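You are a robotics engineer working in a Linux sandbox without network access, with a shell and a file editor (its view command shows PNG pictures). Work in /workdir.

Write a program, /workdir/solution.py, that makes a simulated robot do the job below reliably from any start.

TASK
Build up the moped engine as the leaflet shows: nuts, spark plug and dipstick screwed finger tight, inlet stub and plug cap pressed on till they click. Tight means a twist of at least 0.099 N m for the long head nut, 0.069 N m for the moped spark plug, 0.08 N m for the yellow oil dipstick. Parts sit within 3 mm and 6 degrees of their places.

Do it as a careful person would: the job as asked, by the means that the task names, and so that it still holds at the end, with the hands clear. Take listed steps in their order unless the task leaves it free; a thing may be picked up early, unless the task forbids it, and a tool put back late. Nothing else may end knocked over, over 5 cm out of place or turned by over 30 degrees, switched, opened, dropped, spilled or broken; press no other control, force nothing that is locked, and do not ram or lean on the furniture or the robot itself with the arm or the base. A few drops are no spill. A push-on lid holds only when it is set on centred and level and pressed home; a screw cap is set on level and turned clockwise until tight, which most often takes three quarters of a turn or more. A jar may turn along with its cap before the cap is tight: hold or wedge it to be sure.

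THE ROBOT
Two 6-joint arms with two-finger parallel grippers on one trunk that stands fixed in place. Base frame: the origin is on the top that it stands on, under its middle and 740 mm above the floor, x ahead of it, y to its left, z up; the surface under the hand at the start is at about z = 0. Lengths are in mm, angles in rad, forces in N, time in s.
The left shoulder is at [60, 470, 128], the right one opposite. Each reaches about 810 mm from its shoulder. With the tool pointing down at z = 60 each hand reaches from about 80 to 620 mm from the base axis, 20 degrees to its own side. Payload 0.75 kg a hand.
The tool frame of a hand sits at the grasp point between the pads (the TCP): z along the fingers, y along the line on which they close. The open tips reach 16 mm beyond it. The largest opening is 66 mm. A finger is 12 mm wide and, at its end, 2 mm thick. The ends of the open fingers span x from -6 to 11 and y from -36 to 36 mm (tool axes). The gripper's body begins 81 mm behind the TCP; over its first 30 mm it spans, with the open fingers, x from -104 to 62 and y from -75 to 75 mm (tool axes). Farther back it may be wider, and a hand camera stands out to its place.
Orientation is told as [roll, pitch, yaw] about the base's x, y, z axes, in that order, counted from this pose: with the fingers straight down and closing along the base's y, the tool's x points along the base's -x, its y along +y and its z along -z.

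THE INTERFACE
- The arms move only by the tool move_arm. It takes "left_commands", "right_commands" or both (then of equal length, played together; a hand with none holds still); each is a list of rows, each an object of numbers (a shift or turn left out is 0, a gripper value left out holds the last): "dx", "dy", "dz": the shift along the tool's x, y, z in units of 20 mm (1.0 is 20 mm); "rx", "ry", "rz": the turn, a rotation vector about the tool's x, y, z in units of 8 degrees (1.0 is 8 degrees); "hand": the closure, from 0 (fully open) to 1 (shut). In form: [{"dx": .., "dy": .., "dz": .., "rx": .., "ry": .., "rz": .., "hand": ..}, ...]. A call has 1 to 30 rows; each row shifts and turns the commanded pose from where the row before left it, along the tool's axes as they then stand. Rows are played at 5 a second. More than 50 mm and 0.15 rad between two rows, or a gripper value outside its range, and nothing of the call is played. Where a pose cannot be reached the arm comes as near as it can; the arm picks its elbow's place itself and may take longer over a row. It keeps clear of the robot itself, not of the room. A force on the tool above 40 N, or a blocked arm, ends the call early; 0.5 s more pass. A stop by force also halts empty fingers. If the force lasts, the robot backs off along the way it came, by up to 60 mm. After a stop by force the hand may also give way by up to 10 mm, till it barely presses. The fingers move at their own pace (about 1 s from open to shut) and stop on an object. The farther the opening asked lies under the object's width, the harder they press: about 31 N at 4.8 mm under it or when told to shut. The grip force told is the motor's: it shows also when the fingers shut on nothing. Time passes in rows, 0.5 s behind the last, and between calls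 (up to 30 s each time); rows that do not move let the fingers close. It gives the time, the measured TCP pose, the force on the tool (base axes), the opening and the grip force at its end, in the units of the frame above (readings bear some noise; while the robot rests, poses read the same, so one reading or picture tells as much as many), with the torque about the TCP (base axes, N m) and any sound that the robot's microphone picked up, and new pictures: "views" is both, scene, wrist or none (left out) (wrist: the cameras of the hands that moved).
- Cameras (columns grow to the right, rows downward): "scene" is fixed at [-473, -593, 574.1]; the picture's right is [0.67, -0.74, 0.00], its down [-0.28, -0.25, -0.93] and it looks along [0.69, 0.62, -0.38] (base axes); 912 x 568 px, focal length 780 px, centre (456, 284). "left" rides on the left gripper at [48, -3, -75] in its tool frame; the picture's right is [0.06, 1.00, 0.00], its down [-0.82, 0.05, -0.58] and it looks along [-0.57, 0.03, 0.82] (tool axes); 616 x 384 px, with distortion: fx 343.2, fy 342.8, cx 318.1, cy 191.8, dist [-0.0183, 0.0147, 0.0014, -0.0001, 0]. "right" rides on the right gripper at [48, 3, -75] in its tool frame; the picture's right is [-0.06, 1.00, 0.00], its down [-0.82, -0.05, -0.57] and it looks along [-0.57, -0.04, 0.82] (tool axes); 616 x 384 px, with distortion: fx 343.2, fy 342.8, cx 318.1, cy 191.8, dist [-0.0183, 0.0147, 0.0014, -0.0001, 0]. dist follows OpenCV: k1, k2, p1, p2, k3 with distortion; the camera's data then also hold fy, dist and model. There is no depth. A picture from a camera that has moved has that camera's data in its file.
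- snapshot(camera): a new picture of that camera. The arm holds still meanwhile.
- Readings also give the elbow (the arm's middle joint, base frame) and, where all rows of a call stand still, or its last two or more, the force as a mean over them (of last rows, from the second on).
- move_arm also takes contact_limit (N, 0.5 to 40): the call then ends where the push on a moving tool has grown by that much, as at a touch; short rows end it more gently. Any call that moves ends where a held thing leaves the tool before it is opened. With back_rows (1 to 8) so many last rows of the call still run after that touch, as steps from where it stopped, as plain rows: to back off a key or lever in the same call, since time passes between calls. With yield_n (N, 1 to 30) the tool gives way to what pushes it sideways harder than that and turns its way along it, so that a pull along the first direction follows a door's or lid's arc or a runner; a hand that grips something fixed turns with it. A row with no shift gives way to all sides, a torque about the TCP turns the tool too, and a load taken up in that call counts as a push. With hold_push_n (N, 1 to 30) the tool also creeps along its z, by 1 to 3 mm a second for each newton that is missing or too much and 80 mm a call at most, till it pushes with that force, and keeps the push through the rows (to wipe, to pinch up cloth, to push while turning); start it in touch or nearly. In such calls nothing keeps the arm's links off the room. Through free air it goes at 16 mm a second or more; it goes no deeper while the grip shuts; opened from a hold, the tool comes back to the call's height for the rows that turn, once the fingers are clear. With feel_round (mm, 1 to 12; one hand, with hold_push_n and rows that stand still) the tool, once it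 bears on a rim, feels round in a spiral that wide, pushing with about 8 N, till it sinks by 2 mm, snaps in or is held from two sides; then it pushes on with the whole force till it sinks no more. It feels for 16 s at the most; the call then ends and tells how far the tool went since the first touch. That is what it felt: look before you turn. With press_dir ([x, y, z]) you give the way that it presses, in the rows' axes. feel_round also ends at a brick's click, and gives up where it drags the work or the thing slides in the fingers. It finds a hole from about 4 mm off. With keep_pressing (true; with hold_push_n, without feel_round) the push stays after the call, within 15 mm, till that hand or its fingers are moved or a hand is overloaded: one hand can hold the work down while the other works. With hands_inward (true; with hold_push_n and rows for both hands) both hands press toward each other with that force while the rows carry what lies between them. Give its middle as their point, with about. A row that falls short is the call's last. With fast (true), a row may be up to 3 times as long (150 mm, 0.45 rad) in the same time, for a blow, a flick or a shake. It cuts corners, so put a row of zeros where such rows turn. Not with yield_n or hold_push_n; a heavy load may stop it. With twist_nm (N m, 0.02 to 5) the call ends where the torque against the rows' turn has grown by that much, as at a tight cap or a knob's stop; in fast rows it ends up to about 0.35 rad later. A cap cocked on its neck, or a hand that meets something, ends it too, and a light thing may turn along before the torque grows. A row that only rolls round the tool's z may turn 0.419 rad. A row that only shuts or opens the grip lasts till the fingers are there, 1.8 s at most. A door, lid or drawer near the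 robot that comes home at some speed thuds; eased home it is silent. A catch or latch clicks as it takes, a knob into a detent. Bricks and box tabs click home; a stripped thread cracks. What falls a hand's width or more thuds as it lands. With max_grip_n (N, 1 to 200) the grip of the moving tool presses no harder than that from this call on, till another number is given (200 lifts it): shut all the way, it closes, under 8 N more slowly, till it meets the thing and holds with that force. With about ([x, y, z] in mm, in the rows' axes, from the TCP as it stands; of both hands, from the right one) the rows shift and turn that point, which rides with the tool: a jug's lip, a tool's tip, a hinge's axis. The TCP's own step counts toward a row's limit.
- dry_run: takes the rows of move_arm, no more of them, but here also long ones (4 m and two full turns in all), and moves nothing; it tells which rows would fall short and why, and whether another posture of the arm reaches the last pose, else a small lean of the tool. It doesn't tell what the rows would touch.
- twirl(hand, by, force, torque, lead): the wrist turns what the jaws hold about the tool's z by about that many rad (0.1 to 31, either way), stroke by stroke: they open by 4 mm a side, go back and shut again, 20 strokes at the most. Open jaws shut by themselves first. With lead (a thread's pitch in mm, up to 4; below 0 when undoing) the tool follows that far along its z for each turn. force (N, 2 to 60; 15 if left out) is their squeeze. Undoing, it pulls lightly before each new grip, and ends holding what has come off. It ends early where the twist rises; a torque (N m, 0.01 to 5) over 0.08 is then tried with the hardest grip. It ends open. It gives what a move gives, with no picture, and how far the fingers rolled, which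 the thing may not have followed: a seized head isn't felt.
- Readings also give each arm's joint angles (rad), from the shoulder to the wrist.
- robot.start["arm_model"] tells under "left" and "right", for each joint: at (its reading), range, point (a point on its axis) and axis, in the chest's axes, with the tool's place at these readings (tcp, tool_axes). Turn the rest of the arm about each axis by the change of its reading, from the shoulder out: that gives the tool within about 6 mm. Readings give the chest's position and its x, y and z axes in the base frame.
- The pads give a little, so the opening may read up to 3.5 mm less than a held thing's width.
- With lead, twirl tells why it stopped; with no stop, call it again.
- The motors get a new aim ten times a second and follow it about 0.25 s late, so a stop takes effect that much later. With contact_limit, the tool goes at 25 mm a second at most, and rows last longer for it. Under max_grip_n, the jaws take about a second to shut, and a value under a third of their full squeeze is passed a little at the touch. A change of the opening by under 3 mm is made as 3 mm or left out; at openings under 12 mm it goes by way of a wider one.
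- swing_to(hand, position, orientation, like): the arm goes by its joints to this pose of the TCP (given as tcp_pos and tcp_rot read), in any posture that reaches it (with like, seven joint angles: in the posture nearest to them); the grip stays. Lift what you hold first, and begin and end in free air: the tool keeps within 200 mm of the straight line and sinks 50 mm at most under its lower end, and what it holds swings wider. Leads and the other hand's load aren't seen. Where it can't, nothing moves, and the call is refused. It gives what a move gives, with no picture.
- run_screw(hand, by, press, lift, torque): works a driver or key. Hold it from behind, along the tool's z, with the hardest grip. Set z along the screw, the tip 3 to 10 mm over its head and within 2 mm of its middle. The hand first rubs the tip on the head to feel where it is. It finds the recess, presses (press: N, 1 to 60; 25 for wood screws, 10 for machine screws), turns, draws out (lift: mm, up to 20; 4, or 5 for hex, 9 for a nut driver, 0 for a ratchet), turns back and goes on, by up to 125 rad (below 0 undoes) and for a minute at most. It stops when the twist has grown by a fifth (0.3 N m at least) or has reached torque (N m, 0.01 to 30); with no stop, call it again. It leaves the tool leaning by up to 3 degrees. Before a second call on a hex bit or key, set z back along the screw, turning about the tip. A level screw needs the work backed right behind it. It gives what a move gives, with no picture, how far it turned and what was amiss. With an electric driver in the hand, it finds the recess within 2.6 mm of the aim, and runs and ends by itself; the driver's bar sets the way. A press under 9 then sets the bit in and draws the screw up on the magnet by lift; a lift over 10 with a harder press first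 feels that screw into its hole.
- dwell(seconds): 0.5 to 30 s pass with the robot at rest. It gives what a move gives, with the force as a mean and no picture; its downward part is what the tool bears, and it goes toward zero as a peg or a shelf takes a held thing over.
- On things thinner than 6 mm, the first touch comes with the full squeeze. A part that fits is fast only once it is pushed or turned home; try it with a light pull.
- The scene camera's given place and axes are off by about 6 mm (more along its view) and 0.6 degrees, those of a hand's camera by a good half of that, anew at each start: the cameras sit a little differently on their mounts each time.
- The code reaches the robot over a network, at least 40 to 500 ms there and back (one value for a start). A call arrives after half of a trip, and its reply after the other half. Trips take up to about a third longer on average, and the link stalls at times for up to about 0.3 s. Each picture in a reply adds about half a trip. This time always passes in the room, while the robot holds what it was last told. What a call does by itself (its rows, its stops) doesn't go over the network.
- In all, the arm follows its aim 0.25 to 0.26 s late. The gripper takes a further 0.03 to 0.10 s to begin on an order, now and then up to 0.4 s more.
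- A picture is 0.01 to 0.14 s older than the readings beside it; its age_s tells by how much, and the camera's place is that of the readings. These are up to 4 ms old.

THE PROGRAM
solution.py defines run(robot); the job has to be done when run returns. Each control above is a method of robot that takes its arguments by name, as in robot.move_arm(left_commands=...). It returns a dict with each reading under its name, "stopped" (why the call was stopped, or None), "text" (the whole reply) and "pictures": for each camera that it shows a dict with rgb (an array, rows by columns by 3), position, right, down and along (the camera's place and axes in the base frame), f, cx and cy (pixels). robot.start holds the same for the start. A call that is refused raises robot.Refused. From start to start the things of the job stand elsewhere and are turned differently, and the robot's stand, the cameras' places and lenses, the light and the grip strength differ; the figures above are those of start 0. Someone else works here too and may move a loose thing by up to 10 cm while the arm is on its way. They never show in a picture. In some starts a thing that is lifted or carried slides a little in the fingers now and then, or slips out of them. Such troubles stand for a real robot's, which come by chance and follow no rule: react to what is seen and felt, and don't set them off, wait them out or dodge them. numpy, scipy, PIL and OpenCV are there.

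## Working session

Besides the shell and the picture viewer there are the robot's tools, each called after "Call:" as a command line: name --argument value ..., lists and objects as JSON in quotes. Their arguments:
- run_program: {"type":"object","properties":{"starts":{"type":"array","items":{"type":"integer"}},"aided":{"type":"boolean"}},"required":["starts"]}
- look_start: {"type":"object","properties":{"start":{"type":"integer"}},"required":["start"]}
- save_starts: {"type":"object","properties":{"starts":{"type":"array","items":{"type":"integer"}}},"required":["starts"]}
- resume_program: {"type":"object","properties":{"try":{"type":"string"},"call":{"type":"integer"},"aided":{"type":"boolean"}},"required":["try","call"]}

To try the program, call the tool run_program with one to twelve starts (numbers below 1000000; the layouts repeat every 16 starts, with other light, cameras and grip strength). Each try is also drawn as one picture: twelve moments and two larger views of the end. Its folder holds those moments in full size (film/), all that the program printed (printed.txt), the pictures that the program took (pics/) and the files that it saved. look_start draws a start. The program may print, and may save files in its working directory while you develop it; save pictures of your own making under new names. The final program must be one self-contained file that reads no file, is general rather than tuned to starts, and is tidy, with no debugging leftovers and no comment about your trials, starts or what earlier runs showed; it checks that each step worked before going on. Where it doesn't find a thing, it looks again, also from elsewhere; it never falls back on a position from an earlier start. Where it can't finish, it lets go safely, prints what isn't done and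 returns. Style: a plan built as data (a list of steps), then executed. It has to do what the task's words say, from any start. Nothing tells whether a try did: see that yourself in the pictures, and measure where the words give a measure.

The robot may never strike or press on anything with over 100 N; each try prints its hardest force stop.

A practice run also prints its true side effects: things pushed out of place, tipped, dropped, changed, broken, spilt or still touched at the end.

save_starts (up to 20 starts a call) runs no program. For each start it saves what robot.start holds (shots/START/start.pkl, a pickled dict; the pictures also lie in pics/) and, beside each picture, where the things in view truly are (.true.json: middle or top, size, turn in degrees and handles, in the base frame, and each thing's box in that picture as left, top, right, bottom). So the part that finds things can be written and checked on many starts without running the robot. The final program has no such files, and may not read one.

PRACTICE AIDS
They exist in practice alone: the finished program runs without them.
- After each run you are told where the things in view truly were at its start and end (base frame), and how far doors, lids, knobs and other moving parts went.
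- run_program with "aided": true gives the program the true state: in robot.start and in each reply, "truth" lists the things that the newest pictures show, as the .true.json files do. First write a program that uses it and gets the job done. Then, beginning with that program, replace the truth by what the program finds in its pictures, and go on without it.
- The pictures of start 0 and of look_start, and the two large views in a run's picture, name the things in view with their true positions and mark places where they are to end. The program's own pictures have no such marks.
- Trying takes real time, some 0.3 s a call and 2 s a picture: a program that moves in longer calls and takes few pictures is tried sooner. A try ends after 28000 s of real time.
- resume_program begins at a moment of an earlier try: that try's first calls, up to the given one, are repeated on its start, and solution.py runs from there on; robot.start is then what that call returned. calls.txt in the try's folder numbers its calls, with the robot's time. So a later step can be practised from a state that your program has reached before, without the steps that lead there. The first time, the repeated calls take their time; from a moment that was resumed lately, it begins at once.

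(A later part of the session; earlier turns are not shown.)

```bash
cd /workdir && cat src/30_arm.py src/50_parts.py
```

```text
# -------------------------------------------------------------------- arms

WIDEST = 66.0
TIP = 16.0
PAD = 3.3
TICK = 1.5e-3
WANDER, WANDER_LENGTH = np.repeat([1.0, 3.5e-3], 3), 20.0


class Trouble(Exception):
    """Something did not work out; the step at hand may be tried again."""


def read_pose(reply, hand):
    R = Rotation.from_euler("xyz", reply[hand + "_tcp_rot"]).as_matrix()
    return pose(reply[hand + "_tcp_pos"], R) @ DOWN


def camera_pose(picture):
    return frame(picture["position"], picture["along"], np.asarray(picture["right"]))


def joints_near(hand, T, q):
    """Joint angles for T that lie next to q."""
    q = q.copy()
    for _ in range(5):
        J, error = jacobian(hand, q), gap(forward(hand, q), T)
        J[3:] *= 200
        error[3:] *= 200
        q += np.linalg.solve(J.T @ J + 4 * np.eye(6), J.T @ error)
    return q


class Lag:
    """A Kalman filter for how far the joints stay behind their aims.

    Its state is each joint's sag and friction, and a wander of the whole aim that changes as the aim travels.
    """

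    def __init__(self, hand):
        self.hand = hand
        self.value = np.r_[0, -14, -9, 0, 0, 0, 5, 11, 9, 3.5, 3, 4, np.zeros(6)] * 1e-3
        self.doubt = np.diag(np.r_[[3e-3] * 6, [1.5e-3] * 6, WANDER] ** 2)

    @property
    def friction(self):
        return self.value[6:12]

    def terms(self, q, way):
        """The shoulder's sag grows with the arm's reach."""
        reach = UPPER_ARM[0] * np.cos(q[1]) + UPPER_ARM[2] * np.sin(q[1]) + FOREARM * np.sin(q[1] + q[2])
        return np.c_[np.diag([1, (reach - 110) / 240, 1, 1, 1, 1]), np.diag(way * np.ones(6)), -inv(jacobian(self.hand, q))]

    def lead(self, q, way=0):
        return self.terms(q, way) @ self.value

    def travel(self, distance):
        keep = np.r_[np.ones(12), np.full(6, np.exp(-distance / WANDER_LENGTH))]
        drift = np.array([0.3, 1, 1, 0.3, 0.3, 0.3] + [0.1] * 6) * 1e-4
        self.value *= keep
        self.doubt *= np.outer(keep, keep)
        self.doubt += np.diag(np.r_[drift ** 2 * distance, WANDER ** 2 * (1 - keep[12:] ** 2)])

    def learn(self, q, ahead, moved):
        """Takes note that the joints have moved so far, to q, and that their aims lie so far ahead."""
        strain = (ahead - self.lead(q)) / self.friction
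        slid = (np.abs(strain) > 1) | (np.abs(moved) > 0.7 * TICK) & (strain * np.sign(moved) > 0.2)
        slid &= np.abs(ahead - self.lead(q)) < 0.04
        H = self.terms(q, np.sign(strain))[slid]
        gain = self.doubt @ H.T @ inv(H @ self.doubt @ H.T + np.eye(len(H)) * TICK ** 2)
        self.value += gain @ (ahead[slid] - H @ self.value)
        self.value[6:12] = np.clip(self.friction, 1.5e-3, 16e-3)
        self.doubt -= gain @ H @ self.doubt


class Arm:
    """One arm. All poses given to it are true ones; it allows for its joints' offsets, sag and friction."""

    def __init__(self, robot, hand, team):
        self.robot, self.hand, self.team = robot, hand, team
        self.offsets, self.base, self.lag = np.zeros(6), np.eye(4), Lag(hand)
        self.opening, self.view, self.gains = WIDEST, None, np.ones(3, np.float32)
        self.load = self.grip = self.grasped = self.held = None
        self.burden, self.match, self.span, self.heard = 0.0, 0.0, 0.0, ""
        self.read(robot.start)
        self.aim = read_pose(robot.start, hand)
        self.mount = self.told_mount = inv(self.aim) @ camera_pose(robot.start["pictures"][hand])
        self.home = tool_at((270, 400 * SIDE[hand], 290))

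    @property
    def other(self):
        return next(arm for arm in self.team.values() if arm is not self)

    def tool_for(self, q):
        return self.base @ forward(self.hand, q + self.offsets)

    @property
    def tool(self):
        return self.tool_for(self.q)

    def joints(self, T, slack=0.0):
        """The joint readings that put the tool at T; None if it is out of reach, or the forearm would meet the stand."""
        q, (x, y, z) = inverse(self.hand, inv(self.base) @ T), apply(T, -Z * HAND)
        if q is None or y * SIDE[self.hand] < 90 and x < 106 - z / 3 - 100 * slack:
            return None
        q = q - self.offsets
        return q if (q > JOINT_LOW - slack).all() and (q < JOINT_HIGH + slack).all() else None

    def read(self, reply):
        self.posture = list(map(float, reply[self.hand + "_joint angles"]))
        q = np.array(self.posture)[[0, 1, 3, 4, 5, 6]]
        q[[0, 3, 5]] *= -SIDE[self.hand]
        self.q = joints_near(self.hand, read_pose(reply, self.hand), q)
        self.width = reply[self.hand + "_gripper_width"]
        self.wrench = np.r_[reply[self.hand + "_ft_force"], reply[self.hand + "_wrist_torque"]]
        if self.load:
            self.load.T = self.tool @ self.held

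    def call(self, name, **arguments):
        try:
            reply = getattr(self.robot, name)(**arguments)
        except self.robot.Refused as refusal:
            raise Trouble(f"the robot refused: {refusal}") from None
        if name not in ("snapshot", "dry_run"):
            for arm in self.team.values():
                arm.read(reply)
        self.heard += f" {reply.get('heard', '')}".rstrip()
        picture = reply.get("pictures", {}).get(self.hand)
        if picture is not None:
            self.q = joints_near(self.hand, camera_pose(picture) @ inv(self.told_mount), self.q)
            self.view = View(self, picture)
        return reply

    def preview(self, T):
        """The view that the camera would have with the tool at T, but for its picture."""
        view = copy(self.view)
        view.q, view.width = self.joints(T), round(self.opening)
        view.place()
        return view

    def look(self):
        self.call("snapshot", camera=self.hand)
        return self.view

    def commands(self, steps):
        """The robot's rows for steps, each a change of pose in the tool's axes."""
        rows = [(*step[:3, 3] / 20, *log(step[:3, :3]) / (8 * DEG), 1 - self.opening / WIDEST) for step in steps]
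        return {self.hand + "_commands": [dict(zip(("dx", "dy", "dz", "rx", "ry", "rz", "hand"), map(float, row))) for row in rows]}

    def rows(self, steps, look=False, **options):
        """Plays steps, and raises Trouble if the arm or its load does not follow."""
        self.lag.travel(sum(norm(step[:3, 3]) + 100 * norm(log(step[:3, :3])) for step in steps))
        for i in range(0, len(steps), 30):
            views, before = "wrist" if look and i + 30 >= len(steps) else "none", self.q
            reply = self.call("move_arm", **self.commands(steps[i:i + 30]), views=views, **options)
            why, part = reply["stopped"] or "short of its aim" * ("out of reach" in reply["text"]), self.load
            if why:
                back = (before - self.q) * min(0.03 / (norm((before - self.q)[:3]) + 1e-6), 1) * (not reply["stopped"])
                self.anchor(forward(self.hand, self.aim_for(self.q + back)))
            if part and ("left the tool" in why or self.width < 1.5):
                self.release()
                part.lost = True
                raise Trouble(f"the {part.kind.name} slipped out of the fingers")
            if part and self.width < self.span - 5:
                self.span = self.width
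                raise Trouble(f"the {part.kind.name} has slid in the fingers")
            if why and not ("twist_nm" in options and "torque" in why):
                raise Trouble(f"the {self.hand} arm was {why}")
        return reply

    def play(self, aims, look=False, free=False, **options):
        """Runs through joint aims, one a row; free tells that the tool touches nothing."""
        steps, before = [], self.q
        for q in aims:
            start, way = self.aim, gap(self.aim, forward(self.hand, q))
            n = int(max(norm(way[:3]) / 48, norm(way[3:]) / 0.148)) + 1
            for t in np.arange(1, n + 1) / n:
                T = nudge(start, way * t)
                steps.append(inv(self.aim) @ T)
                self.aim = T
        reply = self.rows(steps, look, **options)
        if free:
            self.lag.learn(self.q, aims[-1] - self.q - self.give(self.q, Z * self.burden), self.q - before)
        return reply

    def give(self, q, force):
        """How far the joints' aims must lie beyond q for the tool to exert this force."""
        return jacobian(self.hand, q)[:3].T @ force / 1000 / STIFFNESS

    def aim_for(self, q, way=0):
        return q + self.lag.lead(q, way) + self.give(q, Z * self.burden)

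    def anchor(self, T):
        """Makes the commanded pose a known one again: T, as the readings tell it."""
        posture = self.posture
        for T in (T, shift(z=60) @ T, self.home):
            angles = Rotation.from_matrix(T[:3, :3] @ DOWN[:3, :3]).as_euler("xyz")
            try:
                self.call("swing_to", hand=self.hand, position=T[:3, 3].tolist(), orientation=angles.tolist(), like=posture)
            except Trouble:
                T = forward(self.hand, self.q)
            wrist_flipped = self.q[4] < 0
            if not wrist_flipped:
                break
        self.aim = T
        self.lag.travel(WANDER_LENGTH)

    def between(self, A, B, shares):
        """Poses on the way from A to B: the tool goes straight and turns as the joints would turn it."""
        qa, qb = (inverse(self.hand, inv(self.base) @ T) for T in (A, B))
        if qa is None or qb is None:
            raise Trouble("a pose is out of reach")
        return [pose(A[:3, 3] + (B[:3, 3] - A[:3, 3]) * t, (self.base @ forward(self.hand, qa + (qb - qa) * t))[:3, :3])
                for t in shares]

    def length(self, A, B):
        """The length of that way in mm, with turns counted in."""
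        qa, qb = (inverse(self.hand, inv(self.base) @ T) for T in (A, B))
        if qa is None or qb is None:
            return np.inf
        turned = max(norm(gap(A, B)[3:]), abs(qb[5] - qa[5]) - abs(qb[0] - qa[0]), *np.abs(qb - qa)[1:5])
        return max(norm(B[:3, 3] - A[:3, 3]), 300 * turned)

    def inward(self, T):
        """The way from a tool at T to the robot's stand or the arm's shoulder; zero where the hand can meet neither."""
        ways = [(at - T[:3, 3]) * (1, 1, 0) for at in (np.zeros(3), SHOULDER[self.hand])]
        return sum(unit(way) * (norm(way) < near) for way, near in zip(ways, (130, 260)))

    def rehearse(self, stops, margin):
        """What the robot says about the way through these stops, were it nearer to its body by a margin."""
        shares = np.linspace(0, 1, 30 // len(stops) + 1)[1:]
        poses = [T for A, B in zip([self.tool] + stops, stops) for T in self.between(A, B, shares)]
        way = [self.joints(pose(margin * self.inward(T)) @ T, 0.5) for T in poses]
        aims = [self.aim] + [forward(self.hand, self.aim_for(q)) for q in way if q is not None]
        return self.call("dry_run", **self.commands(inv(A) @ B for A, B in zip(aims, aims[1:])))["text"]

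    def barred(self, T):
        """Tells whether the robot keeps the tool from this pose, as too near to its body."""
        return self.inward(T).any() and "no clear posture" in self.rehearse([self.home, T], 9)

    def go(self, *stops, look=False, pace=1.0, push=None, free=True):
        """Goes through the stops in straight lines, easing in and out of each.

        push is a force that the tool is to exert at the end; free tells that it touches nothing.
        """
        aims, start, q, lag = [], self.tool, self.q, self.lag
        for stop in stops:
            length = min(self.length(start, stop), 3000)
            t = np.linspace(0, 1, int(max(length / 33, np.sqrt(length) / 2.2) / pace) + 2)[1:]
            goals = [inverse(self.hand, inv(self.base) @ T) for T in self.between(start, stop, t * t * (3 - 2 * t))]
            if any(goal is None for goal in goals):
                raise Trouble("the way is out of reach")
            goals = np.array(goals) - self.offsets
            steps = np.diff(np.r_[[q], goals], axis=0)
            moves = np.abs(steps).sum(0) > TICK
            lag.value[12:] *= np.exp(-length / WANDER_LENGTH)
            aims += [self.aim_for(goal, np.sign(step) * moves) for goal, step in zip(goals, steps)]
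            start, q = stop, goals[-1]
        if push is not None:
            aims += [aims[-1] + self.give(q, push) * share for share in (0.33, 0.67, 1)]
        return self.play(aims + aims[-1:] * (4 if look else 1), look, free and push is None)

    def draw_back(self, tool, distance):
        """Draws the hand back from pose tool along its fingers, as far as the arm reaches; at need it goes straight up."""
        ways = [tool @ shift(z=-distance * share) for share in (1, 0.75, 0.5)]
        self.go(next((T for T in ways if self.length(tool, T) < np.inf), shift(z=distance / 2) @ tool), free=False)

    def miss(self, T):
        """The gap to pose T of the tool's nose: the underside of its load, or else its fingertips."""
        nose = pose(self.held[:3, 3] if self.load else Z * TIP)
        return gap(self.tool @ nose, T @ nose)

    def inch(self, T, look=False, free=True):
        """One small correction toward T. Turning a joint back costs accuracy, so others stand in where they can."""
        weights, q = np.array([1, 1, 0.25, 30, 30, 30]), self.q
        J = jacobian(self.hand, q + self.offsets)
        J[:3] += np.cross(J[3:].T, self.tool[:3, :3] @ (self.held[:3, 3] if self.load else Z * TIP)).T
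        aim, error, options = joints_near(self.hand, self.aim, q), self.miss(T) * weights, []
        middle, levers = self.aim_for(q), norm(J[:3], axis=0) + 100
        for used in product((0, 1), repeat=6):
            A = J * weights[:, None] * used
            change = np.linalg.solve(A.T @ A + 100 * np.eye(6), A.T @ error)
            aims = np.where(used, middle + change + np.sign(change) * self.lag.friction, aim)
            options.append((norm(A @ change - error) ** 2 + 0.05 * norm((aims - aim) * levers), used, aims))
        return self.play([min(options)[2]] * 2, look, free)

    def settle(self, T, within=0.9, tries=3):
        """Corrects the tool's pose until its nose is that near to where it should be."""
        for _ in range(tries):
            if norm(self.miss(T) * (1, 1, 0.2, 20, 20, 20)) < within:
                break
            self.inch(T)

    def roll(self, angle, advance=0.0, off=0.0, **options):
        """Turns the hand clockwise, as it looks, about a line so far off its axis, while it advances along that."""
        count = int(abs(angle) / 0.41) + 1
        step = shift(off, 0, advance / count) @ turn(Z, angle / count) @ shift(-off)
        self.aim = self.aim @ np.linalg.matrix_power(step, count)
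        return self.rows([step] * count, **options)

    def set_fingers(self, opening, force=200, look=False):
        self.opening = float(np.clip(opening, 0, WIDEST))
        return self.rows([np.eye(4)] * 2, look, max_grip_n=force)

    def hold(self, part, grip, held):
        """Takes note that the fingers hold a part, with the pose held in the tool's frame."""
        self.load, self.grip, self.burden, self.match = part, grip, HOLDS[part.kind].weight, 0.0
        self.held, self.grasped, self.span = held, held, self.width
        part.T = self.tool @ held

    def release(self):
        self.load, self.burden = None, 0.0


# -------------------------------------------------- the engine and its parts
# A part's frame has its origin at the middle of its underside and z up, as the part is mounted.
# The engine's frame lies on the table under the cylinder; its y points away from the gearbox.

STUDS = [(28.0, -28.0), (-28.0, 28.0), (-28.0, -28.0), (28.0, 28.0)]
STUD_TOP, POCKET, FILLER = 210.0, -83.0, -144.0


def sideways(points, axis, at):
    """Points of an upright solid, laid along axis x (0) or y (1) and moved to at."""
    return points[:, [[2, 0, 1], [1, 2, 0]][axis]] + at


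def stud_holes(r, z):
    return [circle(r, z, x, y, 16) for x, y in STUDS]


class Kind:
    """A kind of thing.

    turns tells in how many turns about its z it looks the same (0: in any), and nearly in how many it almost
    does. rests are the ways that it may lie, as degrees of tilt and of spin, floors the heights that it may lie
    at, and swing how far it may be turned. patch picks the solids that have its colour.
    """

    def __init__(self, name, colour, shape, turns=1, nearly=1, rests=((0, 0),), floors=(0, 12), swing=180, patch=slice(None)):
        self.name, self.colour, self.shape, self.turns, self.nearly = name, colour, shape, turns, nearly
        self.rests, self.floors, self.swing, self.patches = rests, floors, swing * DEG, shape.solids[patch]
        self.height = shape.corners[:, 2].max()
        self.small, self.flat = bool(shape.radius < 40), bool(self.height < 4)


def leaflet(x, left, right, depth):
    return np.array([(x + back, y, z) for back, z in ((0, 0), (0, 3), (151, 265), (154, 265), (depth, 0)) for y in (left, right)])


ENGINE = Kind("engine", "red", Shape(
    [block(75, 122.5, 0, 5, y=-51), *(rod(3.2, 100, STUD_TOP, x, y, 16) for x, y in STUDS), rod(23.5, 100, 143.6),
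     block(47, 47, 64, 100, corner=12), block(40, 62.3, 62, 90, y=-105.6, corner=12), rod(13.7, 90, 101, y=FILLER)],
    [oblong(15.2, 10.4, 90, y=POCKET), circle(8.5, 101, y=FILLER)],
    [block(44, 108, 5, 62, y=-61), sideways(rod(42, -63, 0), 0, (0, 0, 52)), sideways(rod(29, -53, 0), 0, (0, -112, 42)),
     sideways(rod(7, -69, 0), 0, (0, -112, 42))], spacing=2), floors=(0,), patch=slice(1), swing=20)
BOARD = Kind("parts board", "wood", Shape(
    [block(105, 109.6, 0, 12), block(23.8, 104.8, 12, 42, x=76), block(3.2, 75, 12, 20, x=-80, y=30)],
    [oblong(14.2, 10.3, 42, x=76, y=75), oblong(8.3, 8.3, 42, x=76, y=-70)], spacing=3), floors=(0,), patch=slice(1), swing=20)
LEAFLET = Kind("leaflet", "grey", Shape(
    [leaflet(0, 210.4, -210.4, 3)], bulk=[leaflet(4, 209, -209, 200), block(14, 209, 0, 1, x=15)], spacing=4),
    floors=(0,), patch=slice(2, 3), swing=25)
NEXT_JOB = Kind("job next door", "grey", Shape([], bulk=[
    leaflet(135, -660, -1100, 200), block(100, 90, 0, 12, 10, -598), block(92, 74, 12, 60, 6, -598),
    block(15, 15, 60, 74, 80, -536), block(80, 120, 0, 150, 10, -848)]))
RACK = Kind("gasket rack", "wood", Shape(
    [block(100, 44.7, 0, 12), block(95, 3.5, 12, 24, y=13), block(95, 3.5, 12, 24, y=-13)], spacing=3), 2, floors=(0,), patch=slice(1))
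STAND = Kind("robot's stand", "grey", Shape([], bulk=[
    rod(53, 0, 62), rod(35, 62, 100), np.r_[circle(31, 100, x=-7), circle(31, 550, x=-157)],
    *(rod(r, low, high, *at[:2], n=16) for at in SHOULDER.values() for r, low, high in ((110, 0, 25), (65, 25, 170)))]))
REED = Kind("reed block", "yellow", Shape(
    [np.r_[oblong(13.5, 2, 0), oblong(13.5, 9.5, 16.5), oblong(13.5, 9.5, 28)], block(20.4, 17.5, 28, 30.5), rod(12.9, 30.5, 44.7)],
    [circle(10.3, 44.7)]), 2, 4, rests=[(0, 0), (64, 0), (108, 0), (76, 90), (118, 90), (180, 0)], patch=slice(1, 3))
STUB = Kind("inlet stub", "grey", Shape(
    [rod(17.6, 0, 31.7), rod(18, 3.3, 10), rod(18, 21.7, 28.5)], [circle(13.7, 31.7), circle(13.7, 0)[::-1]]),
    0, rests=[(0, 0), (20, 0), (90, 0)])
DIPSTICK = Kind("dipstick", "yellow", Shape(
    [rod(2.8, 0.2, 20, n=16), rod(7.1, 20, 28), rod(13.7, 28, 32), block(11.7, 5.7, 32, 47.5, corner=2.5)]),
    2, rests=[(97, 90), (117, 0), (69, 0), (69, 90), (180, 0)])
GASKET = Shape([rod(30.5, 0.3, 2, n=48), *(rod(8.6, 0.3, 2, x, y, 20) for x, y in STUDS)],
               [circle(24, 2, n=48), *stud_holes(4.1, 2)])
BASE_GASKET = Kind("green base gasket", "green", GASKET, 4, floors=(0, 24))
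HEAD_GASKET = Kind("copper head gasket", "copper", GASKET, 4, floors=(0, 24))
FINS, PORT = block(46, 46, 0, 70, corner=12), sideways(circle(11, 66), 1, (0, 0, 28))
PIPE = [sideways(piece, 1, (0, 0, 28)) for piece in (rod(13, 46, 60), rod(16, 60, 66))]
EXHAUST = Shape(PIPE, [PORT], [FINS])
BARREL = Kind("barrel", "grey", Shape(
    [FINS, *PIPE], [circle(33.2, 70), circle(23.6, 70), *stud_holes(4.1, 70), PORT], spacing=1.5), 1, 4, floors=(0,))
HEAD = Kind("cylinder head", "grey", Shape(
    [block(46, 46, 0, 11.6, corner=12), *(rod(8.7, 11.6, 22, x, y, 20) for x, y in STUDS), rod(12.4, 11.6, 15),
     *(fin for s in (1, -1) for fin in (block(37.5, 1.1, 11.6, 33, y=44 * s), block(44.5, 1.1, 11.6, 35.5, y=14.3 * s),
                                        block(13.6, 1.1, 11.6, 35.5, x=30.9 * s)))],
    [circle(7.4, 15), *stud_holes(4.2, 22)], spacing=1.5), 2, 4, floors=(0,))
WASHER = Kind("washer", "yellow", Shape([rod(8.4, 0, 3)], [circle(3.85, 3, n=16)], spacing=0.7), 0, floors=(0, 12, 20))
NUT = Kind("head nut", "grey", Shape(
    [rod(7.5, 0.2, 26.8, n=6)], [circle(3.5, 26.8, n=16), circle(3.5, 0.2, n=16)[::-1]], spacing=0.7),
    6, rests=[(90, 0), (65, 0), (0, 0)])
PLUG = Kind("spark plug", "grey", Shape(
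    [rod(7, 0, 10.5), rod(9.5, 10.5, 19), rod(11.9, 19, 26.5, n=6), np.r_[rod(5.75, 26.5, 56.6, n=20), circle(4.6, 57.8, n=20)],
     np.r_[rod(2.9, 57.8, 64.9, n=16), circle(2, 65.8, n=16)]]), 6, rests=[(0, 0), (100, 0)], floors=(0, 12, 31.5))
CAP = Kind("plug cap", "red", Shape([np.r_[rod(9.5, 0, 39), circle(8, 41)], rod(5.8, 41, 51.7)]), 0, rests=[(90, 0), (0, 0)], patch=slice(1))
```

```bash
cd /workdir && cat src/55_find.py src/60_room.py
```

```text
# ----------------------------------------------------------- finding things

# Colours as the logs of red over green and of blue over green.
TINTS = [("table", -0.15, -0.06), ("grey", 0, 0), ("grey", 0.07, -0.1), ("wood", 0.18, -0.28), ("wood", 0.28, -0.48),
         ("copper", 0.36, -0.37), ("red", 0.6, 0), ("red", 1.1, 0), ("green", -0.22, -0.42), ("yellow", 0.22, -0.75),
         ("yellow", 0.2, -1.3), ("blue", -0.2, 0.25)]
CELL = 2.0
CREDIBLE = 0.3
WORK_AREA = (-20, 580), (-640, 620)


class Thing:
    """A thing at pose T.

    A part has a seat from when an arm, its fitter, lowers it there. It is guided once it has got onto its guide,
    fast once it is pressed home or tight, and mounted once it is also seen to sit on its seat. misses holds the
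    arm and the tool's pose of each try to pick it up that failed.
    """

    def __init__(self, kind, T):
        self.kind, self.T, self.misses = kind, T, []
        self.picked = self.seat = self.fitter = None
        self.guided = self.fast = self.mounted = self.lost = False

    @property
    def middle(self):
        return apply(self.T, self.kind.shape.middle)


def screens_of(things):
    return [(thing.kind.shape, thing.T) for thing in things]


def balance_colours(arm, views):
    """Finds the gains that free an arm's camera of its colour cast, from the bare table before the robot."""
    table = np.mgrid[40:200:4, -330:330:4, 0:1].reshape(3, -1).T
    colours = np.concatenate([sample(v.rgb, v.project(table[v.shows(table)])).reshape(-1, 3) for v in views if v.arm is arm])
    tints = np.log((colours[:, ::2] + 1.0) / (colours[:, 1:2] + 1.0))
    red, blue = np.exp(np.array([-0.165, -0.065]) - np.median(tints, axis=0))
    arm.gains = np.float32([red, 1, blue])


@lru_cache(maxsize=48)
def tint_map(view):
    """For each pixel the index of the nearest of TINTS."""
    r, g, b = cv2.split(np.log(cv2.GaussianBlur(view.rgb.astype(np.float32), (0, 0), 0.8) * view.arm.gains + 8))
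    return np.argmin([(r - g - u) ** 2 + (b - g - v) ** 2 for _, u, v in TINTS], axis=0).astype(np.uint8)


def colour_mask(view, colour):
    return np.float32([name == colour for name, _, _ in TINTS])[tint_map(view)]


def paint(view, corners, picture, value):
    """Fills the outline of a convex solid, as the view shows it, into the picture."""
    if view.depth(corners).max() > 20:
        outline = cv2.convexHull(view.project(corners).clip(-2e4, 2e4).round().astype(np.int32))
        cv2.fillConvexPoly(picture, outline, float(value))


class Votes:
    """Level maps of the share of the views that see a colour, leaving out what known things hide."""

    def __init__(self, colour, views, things, area):
        self.views, self.pictures, self.maps = views, [], {}
        self.x, self.y = np.meshgrid(*(np.arange(*span, CELL, dtype=np.float32) for span in area))
        self.solids = [(999 if thing.kind.colour == colour else corners[:, 2].max(), corners)
                       for thing in things for corners in (apply(thing.T, solid) for solid in thing.kind.shape.solids)]
        self.solids.sort(key=lambda solid: solid[0])
        for view in views:
            tops = np.full(view.free.shape, -99, np.int16)
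            for top, corners in self.solids:
                paint(view, corners, tops, top)
            tops[view.free == 0] = 999
            self.pictures.append((colour_mask(view, colour).astype(np.uint8), cv2.dilate(tops, np.ones((5, 5)))))

    def ground(self, z):
        """A map of where the top of a known thing lies at about this height."""
        ground = np.zeros(self.x.shape, np.uint8)
        for _, corners in self.solids:
            if abs(corners[:, 2].max() - z) < 12:
                cells = (corners[:, :2] - (self.x[0, 0], self.y[0, 0])) / CELL
                cv2.fillConvexPoly(ground, cv2.convexHull(cells.astype(np.int32)), 1)
        return cv2.dilate(ground, np.ones((7, 7)))

    def at(self, z):
        z = round(z / 4) * 4
        if z not in self.maps:
            total = np.zeros(self.x.shape + (2,), np.float32)
            for view, (coloured, tops) in zip(self.views, self.pictures):
                free = np.uint8(tops < z + 10) * 255
                picture = cv2.merge([coloured * free, free])
                H = view.K @ view.T[:3, :3].T @ np.c_[X * CELL, Y * CELL, (self.x[0, 0], self.y[0, 0], z) - view.eye]
                seen = cv2.warpPerspective(picture, H, self.x.shape[::-1], flags=cv2.WARP_INVERSE_MAP | cv2.INTER_LINEAR)
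                dx, dy, dz = self.x - np.float32(view.eye[0]), self.y - np.float32(view.eye[1]), float(z - view.eye[2])
                ahead = dx * float(view.T[0, 2]) + dy * float(view.T[1, 2]) + dz * float(view.T[2, 2]) > 20
                total += seen * (ahead * (330 ** 2 / (dx * dx + dy * dy + dz * dz + 200 ** 2)) ** 2 / 255)[..., None]
            self.maps[z] = total[..., 0] / (total[..., 1] + 0.1)
        return self.maps[z]


def attitudes(kind, fallen):
    """The ways that a kind of thing may lie, each with the middle of its coloured part at the origin."""
    patch = np.concatenate(kind.patches)
    middle = (patch.min(0) + patch.max(0)) / 2
    step = min(20 * DEG, 6 / norm(patch - middle, axis=1).max())
    propped = product((15, 32, 50, 70), (0, 30, 60) if kind.turns else (0,)) if fallen and kind.flat else ()
    for tilt, spin in [*kind.rests, *propped]:
        period = 2 * np.pi if tilt % 180 else 2 * np.pi / kind.turns if kind.turns else step / 2
        yaws = np.linspace(-period / 2, period / 2, int(period / step) + 1, endpoint=False)
        for yaw in yaws[np.abs(yaws) <= kind.swing]:
            yield turn(Z, yaw) @ turn(X, tilt * DEG) @ turn(Z, spin * DEG) @ pose(-middle)


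def stencil(kind, A):
    """A filter that answers to the outline, from above, of a thing in this attitude."""
    outlines = [apply(A, solid)[:, :2] / CELL for solid in kind.patches]
    half = int(np.abs(np.concatenate(outlines)).max()) + 5
    inside = np.zeros((2 * half + 1,) * 2, np.uint8)
    for outline in outlines:
        cv2.fillConvexPoly(inside, cv2.convexHull(((outline + half) * 16).astype(np.int32)), 1, shift=4)
    disc = cv2.getStructuringElement(cv2.MORPH_ELLIPSE, (9, 9))
    inner, outer = inside - cv2.erode(inside, disc), cv2.dilate(inside, disc) - inside
    return np.float32(inner / inner.sum() - outer / outer.sum())


def best_views(point, views, screens, count=6):
    """The views that show the place best."""
    probes = point + 6 * np.array([X, -X, Y, -Y, Z])
    worth = [view.shows(probes, screens).mean() / norm(view.eye - point) for view in views]
    return [views[i] for i in np.argsort(worth)[::-1][:count] if worth[i] > 1 / 1500]


def slide(shape, T, views, span, screens=()):
    """The level shift of T, by up to span, at which the shape's edges fall on the most contrast."""
    steps = np.linspace(-span, span, 2 * int(span / 1.6) + 1)
    shifts = np.stack(np.meshgrid(steps, steps, 0.0), -1).reshape(-1, 3)
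    score, total = np.zeros(len(shifts)), 1.0
    for view in views:
        edges = Edges(shape, T, view, screens)
        some = slice(None, None, len(edges.uv) // 70 + 1)
        contrast = view.contrast(view.project(edges.points[some] + shifts[:, None]), edges.across[some])
        score += contrast / (contrast + 2.5) @ edges.pixels[some] * some.step
        total += edges.pixels.sum()
    return score.max() / total, pose(shifts[score.argmax()]) @ T


def colour_share(kind, T, views, screens):
    """How much more of the kind's colour the views show on the thing than round about it."""
    sums = np.zeros((2, 2))
    for view in views:
        edges = Edges(kind.shape, T, view, screens)
        own, mask = np.zeros(view.free.shape, np.float32), colour_mask(view, kind.colour)
        for solid in kind.patches:
            paint(view, apply(T, solid), own, 1)
        for side in (2.5, -2.5):
            uv = edges.uv + side * edges.across
            inside, coloured = sample(own, uv), sample(mask, uv)
            sums += [[inside @ coloured, inside.sum()], [(1 - inside) @ coloured, (1 - inside).sum()]]
    return np.dot((1, -0.5), sums[:, 0] / (sums[:, 1] + 1))


def best_fit(kind, fits, views, screens):
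    """The pose and the merit of the best of these fits; a coloured thing has to show its colour."""
    def rated(T, quality, pixels):
        merit = quality * (1 if kind.colour == "grey" else 0.25 + 0.75 * colour_share(kind, T, views, screens))
        return (merit - 0.15) * np.sqrt(pixels), T, merit

    return max((rated(*result) for result in fits), key=lambda rating: rating[0])[1:]


class Sighting:
    """A thing fitted to views from T on. merit tells how well it fits, weight how much it explains, and
    evidence how much of that its edges alone bear out.

    Bare metal mirrors what is round it, so sharp edges make up for some lack of its colour.
    """

    def __init__(self, kind, T, views, screens, reach=3.0):
        lean = 0.25 if kind.small or kind.flat else 0.02
        spread = (5, 5, 20 * lean + 1, lean, lean, 0.2)
        self.T, quality, pixels = fit(kind.shape, T, views, spread, reach, screens)
        self.merit = quality * (0.25 + 0.75 * colour_share(kind, self.T, views, screens))
        self.weight, self.evidence = (self.merit - 0.2) * pixels, (quality - 0.3) * pixels
        self.credible = self.merit > CREDIBLE or kind.colour == "grey" and self.merit > 0.7 * CREDIBLE and quality > 0.4
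        self.middle = apply(self.T, kind.shape.middle)


def weightiest(kind, poses, views, screens, reach=3.0):
    """The best of the fits that start from these poses, and from the turns that look nearly like it."""
    best = max((Sighting(kind, T, views, screens, reach) for T in poses), key=lambda s: s.weight)
    turned = [best.T @ turn(Z, 2 * np.pi * k / kind.nearly) for k in range(1, kind.nearly // max(kind.turns, 1))]
    return max([best] + [Sighting(kind, T, views, screens, reach) for T in turned], key=lambda s: s.weight)


def find(kind, views, things, area=WORK_AREA, places=5, ledges=()):
    """Sightings of a kind of thing besides the known things, the best first.

    ledges are further heights that it may have fallen onto, wherever something is there to bear it.
    """
    votes, screens, guesses, found = Votes(kind.colour, views, things, area), screens_of(things), [], []
    for A in attitudes(kind, bool(ledges)):
        lowest, kernel = apply(A, kind.shape.corners)[:, 2].min(), stencil(kind, A)
        for floor in {*kind.floors, *ledges}:
            ground = 1 if floor in kind.floors else votes.ground(floor)
            if not np.any(ground):
                continue
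            answer = cv2.filter2D(votes.at(floor - lowest), -1, kernel) * ground
            peaks = np.flatnonzero((answer == cv2.dilate(answer, np.ones((9, 9)))) & (answer > 0.12))
            guesses += [(answer.flat[i], shift(votes.x.flat[i], votes.y.flat[i], floor - lowest), A)
                        for i in peaks[np.argsort(-answer.flat[peaks])[:2 * places]]]
    guesses.sort(key=lambda guess: -guess[0])
    guesses = [guess for guess in guesses if guess[0] > 0.4 * guesses[0][0]]
    size = kind.shape.radius
    while guesses and len(found) < places:
        best, place = guesses[0][0], guesses[0][1][:3, 3]
        here = [norm(P[:2, 3] - place[:2]) < min(size, 30) for _, P, _ in guesses]
        poses = [P @ A for (answer, P, A), near in zip(guesses, here) if near and answer > 0.65 * best][:80]
        guesses = [guess for guess, near in zip(guesses, here) if not near]
        seen_by = best_views(place + Z * (0 if kind.small else kind.height / 2), views, screens)
        unlike = []
        for _, T in sorted((slide(kind.shape, T, seen_by[:3], min(4 + size / 8, 13), screens) for T in poses), key=lambda s: -s[0]):
            if all(norm(gap(T, U) / np.repeat((7, 0.5), 3)) > 1 for U in unlike):
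                unlike.append(T)
        found.append(weightiest(kind, unlike[:5], seen_by, screens))
    found.sort(key=lambda s: -s.merit)
    return [s for i, s in enumerate(found) if all(norm(s.middle - other.middle) > 0.8 * size for other in found[:i])]


def levelling(things):
    """The change of frame that puts these things, which stand on the table, at z = 0."""
    feet = np.array([thing.T[:3, 3] for thing in things])
    terms = np.r_[np.c_[np.ones(len(feet)), feet[:, :2]], [[0, 200, 0], [0, 0, 50]]]
    height, along_x, along_y = np.linalg.lstsq(terms, np.r_[feet[:, 2], 0, 0], rcond=None)[0]
    return inv(pose(Z * height, exp((along_y, -along_x, 0))))


# ---------------------------------------------------------- room to move in

# The fingers' rail with its housing, the camera, a bracket across from it, and the wrist.
HAND_SHAPE = [np.r_[block(17, 75, -101, -75), block(34, 32, -135, -92, x=-4)], block(20, 12, -95, -73, x=41.5),
              np.r_[oblong(9, 23, -92, x=-93), oblong(36, 23, -104, x=-68), oblong(26, 23, -141, x=-58)], block(32, 32, -200, -135)]
AMPLE = 25.0


@lru_cache(maxsize=48)
def hand_clouds(opening):
    """Points all over the pieces of the hand, blades first, and the extra room that each piece is given."""
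    solids = fingers(opening)
    return [(skin(solid, 2.5), 0) for solid in solids[::2]] + [(skin(solid, 5), 1.5) for solid in solids[1::2] + HAND_SHAPE]


@lru_cache(maxsize=48)
def hand_shape(opening):
    return Shape([], bulk=fingers(opening) + HAND_SHAPE)


LINK = Shape([], bulk=[rod(40, -30, 330, n=8)])


def arm_shapes(arm):
    """The arm's links and hand as they stand, each with its pose."""
    _, _, (_, shoulder, elbow, _, wrist, _) = chain(arm.hand, arm.q)
    links = [(LINK, frame(a, b - a, np.cross(Z, wrist - shoulder))) for a, b in ((shoulder, elbow), (elbow, wrist))]
    return links + [(hand_shape(round(arm.width)), arm.tool)]


class Space:
    """The table, and shapes (each with its pose) that a hand has to keep clear of."""

    def __init__(self, shapes, table=True):
        solids = [apply(T, solid) for shape, T in shapes for solid in shape.solids]
        self.faces = [faces @ inv(T) for shape, T in shapes for faces in shape.faces]
        self.low, self.high = np.array([s.min(0) for s in solids]), np.array([s.max(0) for s in solids])
        self.floor = 0 if table else -np.inf

    def clearance(self, T, clouds):
        """How near the clouds come to anything with the tool at T; below zero they cut into it."""
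        room = AMPLE
        for cloud, extra in clouds:
            points = T[:3, :3] @ cloud.T + T[:3, 3:]
            low, high = points.min(1), points.max(1)
            room = min(room, low[2] - self.floor - extra)
            apart = np.maximum(self.low - high, low - self.high).max(1)
            for k in np.flatnonzero(apart < max(room + extra, 0)):
                outside = (self.faces[k][:, :3] @ points + self.faces[k][:, 3:]).max(0)
                room = min(room, max(outside.min(), apart[k]) - extra)
        return room

    def leeway(self, arm, T, clouds):
        """The clearance of the clouds and of the arm's forearm."""
        q = inverse(arm.hand, inv(arm.base) @ T)
        if q is None:
            return -np.inf
        _, _, elbow, _, wrist, _ = apply(inv(T) @ arm.base, chain(arm.hand, q)[2])
        return self.clearance(T, clouds + [(np.linspace(elbow, wrist, 31), 26)])

    def free_round(self, x, y):
        """How far the table is free round this spot."""
        apart = np.maximum(np.maximum(self.low[:, :2] - (x, y), (x, y) - self.high[:, :2]), 0)
        return norm(apart[self.low[:, 2] < 100], axis=1).min()


def carried(arm, opening=None):
    """The clouds of the arm's hand and of what it holds."""
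    if arm.load:
        return hand_clouds(round(arm.width)) + [(apply(arm.held, arm.load.kind.shape.cloud), 0)]
    return hand_clouds(round(arm.opening if opening is None else opening))


def route(arm, goal, space, clouds):
    """Stops that take the tool to the goal, clear of everything."""
    start = arm.tool
    ends = [(T, space.leeway(arm, T, clouds)) for T in (start, goal)]
    slack = 0.05 + np.maximum(np.maximum(JOINT_LOW - arm.q, arm.q - JOINT_HIGH).max(), 0)

    def clear(A, B, margin):
        if arm.length(A, B) == np.inf:
            return False
        count = int(arm.length(A, B) / 12) + 2
        for T in arm.between(A, B, np.arange(1, count + 1) / count):
            needed = min(margin, *(room - 1.5 + 0.12 * norm(T[:3, 3] - end[:3, 3]) for end, room in ends))
            if arm.joints(T, slack) is None or space.leeway(arm, T, clouds) < needed:
                return False
        return True

    def raised(T, z):
        """T lifted toward that height, and drawn in and leant outward where the arm needs it."""
        outward = unit((T[:3, 3] - SHOULDER[arm.hand]) * (1, 1, 0))
        for give in (0, 0.1, 0.2, 0.35, 0.5):
            U = nudge(T, np.r_[Z * max(z - T[2, 3], 0) - outward * give * 60, np.cross(outward, Z) * give])
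            if arm.joints(U) is not None:
                return U
        return T

    def ways():
        backed = [[T @ shift(z=-50)] if arm.joints(T @ shift(z=-50)) is not None else [] for T in (start, goal)]
        apart = pose(unit((start - arm.other.tool)[:3, 3] * (1, 1, 0)) * 70) @ start
        plain = [[], backed[0], backed[1], backed[0] + backed[1], [apart]]
        for z in (max(start[2, 3], goal[2, 3]), 130, 200, 270, 330):
            up, down = raised(start, z), raised(goal, z)
            plain += [[up], [down], [up, down], backed[0] + [down], [up] + backed[1], [up, arm.home, down]]
        yield from sorted(plain, key=lambda way: sum(arm.length(A, B) + 50 for A, B in zip([start] + way, way + [goal])))
        random = np.random.default_rng(0)
        for _ in range(100):
            out, via, into = (nudge(T, random.normal((0, 0, size, 0, 0, 0), (size,) * 3 + (size / 320,) * 3))
                              for T, size in ((start, 45), (arm.between(start, goal, [random.random()])[0], 85), (goal, 45)))
            up, down = raised(start, via[2, 3]), raised(goal, via[2, 3])
            for way in ([via], [out], [into], [up, via], [out, into], [up, via, down], [out, arm.home, into]):
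                if all(arm.joints(T) is not None for T in way):
                    yield way

    for margin in (14, 8):
        options = ([T for before, T in zip([start] + way, way) if min(norm(gap(before, T)), norm(gap(T, goal))) > 1e-6] + [goal]
                   for way in ways())
        for stops in islice((stops for stops in options if all(clear(A, B, margin) for A, B in zip([start] + stops, stops))), 25):
            if "short" not in arm.rehearse(stops, margin - 8):
                return stops
    raise Trouble(f"the {arm.hand} hand finds no clear way")
```

```bash
cd /workdir && cat src/65_grips.py src/68_plan.py src/70_choice.py
```

```text
# ------------------------------------------------------------------- grips

class Waist:
    """A level z of a part at which the fingers can close on a certain width.

    headings are those, in degrees, along which they can close (None: any), or with lengthwise they close along
    the part's axis. out is how far the place lies off that axis, off where it is to lie along the tool's x,
    and give how much less than the width the fingers may read.
    """

    def __init__(self, z, width, headings=None, out=0.0, off=PAD, give=7.0, lengthwise=False):
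        self.z, self.width, self.out, self.off, self.least = z, width, out, off, max(width - give, 1.8)
        self.round, self.lengthwise = headings is None, lengthwise
        self.angles = np.radians(range(0, 180, 15) if self.round else headings)


class Holds:
    """How a kind of part is held: with the fingertips down to the waist top to mount it, at a low waist to
    hand it over, and at a spare one to get it out of a corner.

    stands tells that it can be left upright on the table, and leans by how many degrees the hand may lean at
    the top. squeeze and weight are in N.
    """

    def __init__(self, top, low=(), spare=(), stands=True, leans=(0,), squeeze=200, weight=0.0):
        self.top, self.low, self.waists = top, low, [*low, *spare]
        self.stands, self.leans, self.squeeze, self.weight = stands, np.radians(leans), squeeze, weight


LEANS = (0, 20, -20, 32, -32, 44, -44)
GASKET_HOLDS = Holds(Waist(-3, 61, [0, 90]), spare=[Waist(1, 7.3, [a for a in range(0, 360, 15) if a % 90 in (0, 15, 75)], out=26.9)], leans=LEANS)
HOLDS = {
    REED: Holds(Waist(33, 25.8), [Waist(18, 27, [0]), Waist(22, 19, [90])], [Waist(39, 25.8)], stands=False, leans=LEANS),
    STUB: Holds(Waist(17, 36), [Waist(6, 36, give=12)],
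                [Waist(25, 36, give=12), Waist(16, 31.7, give=12, lengthwise=True)], squeeze=8),
    DIPSTICK: Holds(Waist(34, 11.4, [90], off=0), [Waist(17, 14.2, give=13)],
                    [Waist(30, 27.4), Waist(41, 11.4, [90]), Waist(41, 23.4, [0]), Waist(12, 5.6)], stands=False),
    BASE_GASKET: GASKET_HOLDS,
    HEAD_GASKET: GASKET_HOLDS,
    BARREL: Holds(Waist(52, 22.4, [0, 90, 180, 270], out=34.8), leans=LEANS[:3], weight=2.0),
    HEAD: Holds(Waist(18, 30.8, [90]), leans=LEANS[:5], weight=1.0),
    WASHER: Holds(Waist(-3, 16.8), leans=LEANS),
    NUT: Holds(Waist(15, 14, [30, 90, 150], off=0), [Waist(4, 14.5)], [Waist(13.5, 14.5), Waist(13.5, 26.6, lengthwise=True)]),
    PLUG: Holds(Waist(40, 11.6, off=0), [Waist(22, 22)], [Waist(42, 11.6)]),
    CAP: Holds(Waist(24, 19), [Waist(9, 19)],
               [Waist(22, 19), Waist(33, 19), Waist(46, 11.6), Waist(25.8, 51.7, lengthwise=True)]),
}


class Grip:
    """A hold at a waist of a part, with the fingertips depth beyond the point at; T is the tool in the part's frame."""

    def __init__(self, waist, at, approach, closing, depth):
        self.waist, self.width, self.at, self.depth = waist, waist.width, at, depth
        across = np.cross(closing, approach)
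        self.T = pose(at - waist.off * across - (TIP - depth) * approach, np.c_[across, closing, approach])
        self.upright = approach[2] < -0.99

    def shallower(self):
        """This grip, and the same with the fingertips ever less deep."""
        yield self
        for depth in (7, 5.5, 4, 3):
            if depth < self.depth and self.depth > 4:
                yield Grip(self.waist, self.at, self.T[:3, 2], self.T[:3, 1], depth)


@lru_cache(maxsize=None)
def top_grips(kind):
    """The grips at the top waist. A leaning hand takes a flat part with the lower corners of its fingertips."""
    waist, grips = HOLDS[kind].top, []
    for lean, angle in product(HOLDS[kind].leans, waist.angles):
        approach = exp(heading(angle) * lean) @ -Z
        at = Z * (waist.z + 4 + 3 * abs(lean)) + waist.out * heading(angle) + 1.5 * kind.flat * unit(approach * (1, 1, 0))
        grips += [Grip(waist, at, approach, side * heading(angle), 4) for side in (1, -1)]
    return grips


def other_grips(kind, T):
    """The grips at other waists that come down on a part at pose T."""
    up = T[2, :3]
    for waist in HOLDS[kind].waists:
        for closing in [Z] if waist.lengthwise else map(heading, waist.angles + np.arctan2(-up[0], up[1]) * waist.round):
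            if abs(up @ closing) < 0.52:
                down = -unit(up - (up @ closing) * closing)
                for lean in np.radians(range(-48, 49, 12)):
                    approach = exp(closing * lean) @ down
                    yield from (Grip(waist, Z * waist.z + waist.out * closing, approach, side * closing, 9) for side in (1, -1))


def ends_of(kind, T):
    """The pose of a part, and for one whose ends are alike also that with its ends changed over."""
    return [T, T @ shift(z=27) @ turn(X, np.pi)] if kind is NUT else [T]


def spun_like(kind, T, like):
    """T turned about its own z to lie as like does, where that makes next to no difference to the part."""
    return frame(T[:3, 3], T[:3, 2], like[:3, 0]) if kind.turns in (0, 6) else T


def at_rest(kind, T):
    """T set level, and down on what it lies on, where it is off by no more than an error of measurement."""
    if angle_between(T[:3, 2], Z) < (12 if kind is WASHER else 5) * DEG:
        T = frame(apply(T, kind.shape.middle), Z, T[:3, 0]) @ pose(-kind.shape.middle)
    lowest = apply(T, kind.shape.corners)[:, 2].min()
    floor = min(kind.floors, key=lambda z: abs(z - lowest))
    return shift(z=floor - lowest if abs(floor - lowest) < 2 or lowest < 0 else 0) @ T


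def comfort(arm, T):
    """How well the arm reaches T: at most 0, and minus infinity if it does not."""
    q = arm.joints(T)
    if q is None:
        return -np.inf
    cramped = np.maximum(0.45 - np.minimum(q - JOINT_LOW, JOINT_HIGH - q), 0)
    return -8 * (cramped ** 2).sum() - 0.05 * q[5] ** 2 - 0.3 * q[3] ** 2


def widest_room(space, T, width):
    """The room that fingers about to close on this width have on both their sides, and the opening for it."""
    return max((min(margin, space.clearance(T, hand_clouds(opening))), opening)
               for margin in (6, 4, 2.5) for opening in [min(round(width + 2 * margin), round(WIDEST))])


# ---------------------------------------------------------------- the plan

class Step:
    """One part to be mounted, with its underside at this place of the engine's frame.

    It meets its guide, the thing that it is lined up with, at the height entry above that place, and is lowered
    to the height drop. There it is let go, pressed home, or screwed down to a twist on a thread of this pitch.
    """

    def __init__(self, kind, place, entry, drop=0.0, guide=ENGINE, fixing="lay", pitch=0.0, twist=0.0):
        self.kind, self.seat, self.entry, self.drop, self.guide = kind, pose(place), entry, drop, guide
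        self.fixing, self.pitch, self.twist = fixing, pitch, twist
        self.turns = kind.turns if fixing == "lay" and kind.turns else 24


PLAN = [
    Step(REED, (0, POCKET, 66), entry=24),
    Step(STUB, (0, POCKET, 96), entry=15, guide=REED, fixing="press"),
    Step(DIPSTICK, (0, FILLER, 75), entry=26, drop=5, fixing="screw", pitch=1.5, twist=0.08),
    Step(BASE_GASKET, (0, 0, 100), entry=110, drop=28),
    Step(BARREL, (0, 0, 102), entry=108),
    Step(HEAD_GASKET, (0, 0, 172), entry=38, drop=4),
    Step(HEAD, (0, 0, 174), entry=36),
    *(Step(WASHER, (x, y, 195), entry=15, drop=3) for x, y in STUDS),
    *(Step(NUT, (x, y, 198), entry=12, drop=6, fixing="screw", pitch=1.0, twist=0.099) for x, y in STUDS),
    Step(PLUG, (0, 0, 178), entry=11, drop=5, guide=HEAD, fixing="screw", pitch=1.25, twist=0.069),
    Step(CAP, (0, 0, 220), entry=16, guide=PLUG, fixing="press"),
]


# ------------------------------------------------------ choosing how to move

HOVER = 8.0
STANDOFF = 32.0


def best_seat(arm, step, engine, held, opening, space, needed=0.0):
    """The turn of the step's seat at which this hold suits the arm best, with a score, or None."""
    options = []
    for k in range(step.turns):
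        seat = engine.T @ step.seat @ turn(Z, 2 * np.pi * k / step.turns)
        low, high = (seat @ shift(z=height) @ inv(held) for height in (step.drop, step.entry + HOVER + 4))
        score = comfort(arm, low) + comfort(arm, high)
        if score > -np.inf:
            room = space.clearance(shift(z=2) @ low, hand_clouds(round(opening)))
            if room > needed:
                options.append((score + min(room, 8) / 3, seat))
    return max(options, key=lambda option: option[0], default=None)


def mounting_grips(arm, step, engine, space):
    """The grips with which the arm can mount the step's part."""
    def fits(grip):
        return best_seat(arm, step, engine, inv(grip.T), min(grip.width + 8, WIDEST), space, 1) is not None

    grips = [grip for grip in top_grips(step.kind) if grip.upright or not HOLDS[step.kind].stands]
    return grips * fits(grips[0]) if step.turns > 4 else list(filter(fits, grips))


def meeting(giver, taker, kind, held, width, grips, space, tries=400):
    """Where in the air the taker can take over the part: its pose, the end taken and one of the grips; or None."""
    giving = inv(held)
    hand = Space([(hand_shape(round(width)), giving), (hand_shape(round(width + 10)), giving @ shift(z=-10))], table=False)
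    grips = [(min(hand.clearance(end @ grip.T @ shift(z=-back), hand_clouds(round(grip.width + 12))) for back in (0, 25)), end, grip)
             for end in ends_of(kind, np.eye(4)) for grip in grips
             if grip.upright and grip.T[:3, 2] @ end[:3, :3].T @ giving[:3, 2] < 0.5]
    grips = sorted((option for option in grips if option[0] > 1), key=lambda option: -option[0])[:8]
    random, options = np.random.default_rng(0), []
    for k in range(tries * bool(grips)):
        room, end, grip = grips[k % len(grips)]
        taking = end @ grip.T
        between = frame(taking[:3, 3], giving[:3, 2] - taking[:3, 2], giving[:3, 2] + taking[:3, 2] + giving[:3, 0] / 50)
        place = frame(random.uniform((150, -120, 170), (300, 120, 360)), Y * SIDE[taker.hand], -Z)
        T = nudge(place, random.normal(0, (0, 0, 0, 0.3, 0.45, 0.5))) @ inv(between)
        score = comfort(giver, T @ giving) + comfort(taker, T @ taking)
        if score > -np.inf:
            options.append((score + comfort(taker, T @ taking @ shift(z=-45)) + min(room, 4) / 4 - T[2, 3] / 500, T, end, grip))
    for score, T, end, grip in sorted(options, key=lambda option: -option[0])[:20]:
        tools = (T @ giving, T @ giving @ shift(z=-50), T @ end @ grip.T, T @ end @ grip.T @ shift(z=-45))
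        if score > -5 and all(space.clearance(tool, hand_clouds(30)) > 20 for tool in tools):
            return T, end, grip
    return None


def parking(arm, picked, space):
    """A pose on the table, in reach of both arms, at which the arm can leave its load much as it was picked."""
    shape, axis = arm.load.kind.shape, picked[:3, 2]
    tilt = angle_between(axis, Z)
    squared = turn(np.cross(Z, axis), np.round(tilt / (np.pi / 2)) * np.pi / 2 - tilt) if abs(axis[2]) < 0.9999 else np.eye(4)
    spots = [(min(space.free_round(x, y), 70) / 12 + sum(comfort(a, tool_at((x, y, 40))) for a in arm.team.values())
              - norm((x - 160, y + 30 * SIDE[arm.hand])) / 100, x, y) for x in range(80, 330, 12) for y in range(-120, 121, 12)]
    corners = np.r_[shape.corners, apply(inv(arm.held) @ shift(z=1.5), np.concatenate(fingers(arm.width + 10)))]
    for lying, (_, x, y) in product((squared @ picked, picked, DOWN @ arm.held), sorted(spots, reverse=True)[:30]):
        lowest = apply(lying, corners)[:, 2].min()
        lying, options = pose(-apply(lying, shape.middle) * (1, 1, 0) - Z * lowest) @ lying, []
        for yaw in np.radians(range(0, 360, 30)):
            T = shift(x, y) @ turn(Z, yaw) @ lying
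            tool = T @ inv(arm.held)
            score = comfort(arm, tool) + comfort(arm, shift(z=STANDOFF) @ tool)
            if score > -np.inf and space.leeway(arm, shift(z=8) @ tool, hand_clouds(round(arm.width + 12))) > 4:
                options.append((score, T))
        if options:
            return max(options, key=lambda option: option[0])[1]
    raise Trouble("there is no room to put a part down")


def best_pick(part, final, space, bare, needed):
    """The score, arm, grip, opening and pose of the part with which it gets to its seat most surely.

    final gives each arm's mounting grips; space holds all but the part, and bare only what is mounted;
    needed is the least room beside the fingers.
    Best is a grip that can mount the part; next come a part that is left upright or handed over to be taken
    again, and last one that is laid aside as it is.
    """
    kind, holds, options, best = part.kind, HOLDS[part.kind], [], (-np.inf,)
    own = Space([(kind.shape, np.eye(4))], table=False)
    for T in ends_of(kind, part.T):
        for grip in [*top_grips(kind), *other_grips(kind, T)]:
            tool = T @ grip.T
            for arm in final if tool[2, 2] < -0.6 else ():
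                ease = comfort(arm, tool) - 4 * (1 + tool[2, 2]) - 6 * tool[2, 1] ** 2
                ease -= sum(1 + 2 * (norm(gap(tool, missed)[3:]) < 10 * DEG) for who, missed in part.misses if who is arm)
                if grip.waist is holds.top:
                    ease -= (not grip.upright) * (1 + 2 * kind.flat) + (0 if grip in final[arm] else 3 if holds.stands else 20)
                else:
                    ease -= 4 if final[arm.other] and grip.waist in holds.low else 10
                if ease > -np.inf:
                    options.append((ease, arm, T, grip))
    for ease, arm, T, deepest in sorted(options, key=lambda option: -option[0]):
        if ease < best[0]:
            break
        top = deepest.waist is holds.top or kind.flat
        grip = next((grip for grip in deepest.shallower()
                     if space.clearance(T @ shift(z=4.5 * top) @ grip.T, hand_clouds(round(grip.width + 4))) > needed
                     and (top or own.clearance(grip.T, hand_clouds(round(grip.width + 2))) > -0.3)), None)
        if grip:
            room, opening = widest_room(space, T @ grip.T @ shift(z=-4 - 4 * top), grip.width)
            before = T @ grip.T @ shift(z=-STANDOFF)
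            score = ease + comfort(arm, before) - max(4 - room, 0) ** 2 / 3 - max(5.5 - grip.depth, 0) / 2 * (not top)
            if kind.flat and space.clearance(T @ grip.T, hand_clouds(round(grip.width))) < 2:
                score -= 2
            if not top and min(own.clearance(grip.T @ shift(x), hand_clouds(round(grip.width + 2))) for x in (-2, 2)) < -0.3:
                score -= 1.5
            if score > best[0] and space.clearance(before, hand_clouds(opening)) > 1 and space.leeway(arm, T @ grip.T, []) > 2:
                if final[arm.other] and grip.waist in holds.low and \
                        not meeting(arm, arm.other, kind, inv(grip.T), grip.width, final[arm.other], bare, 100):
                    score -= 6
                if score > best[0] and not arm.barred(shift(z=-2) @ T @ grip.T) and not arm.barred(before):
                    best = score, arm, grip, opening, T
    return best if len(best) > 1 else None
```

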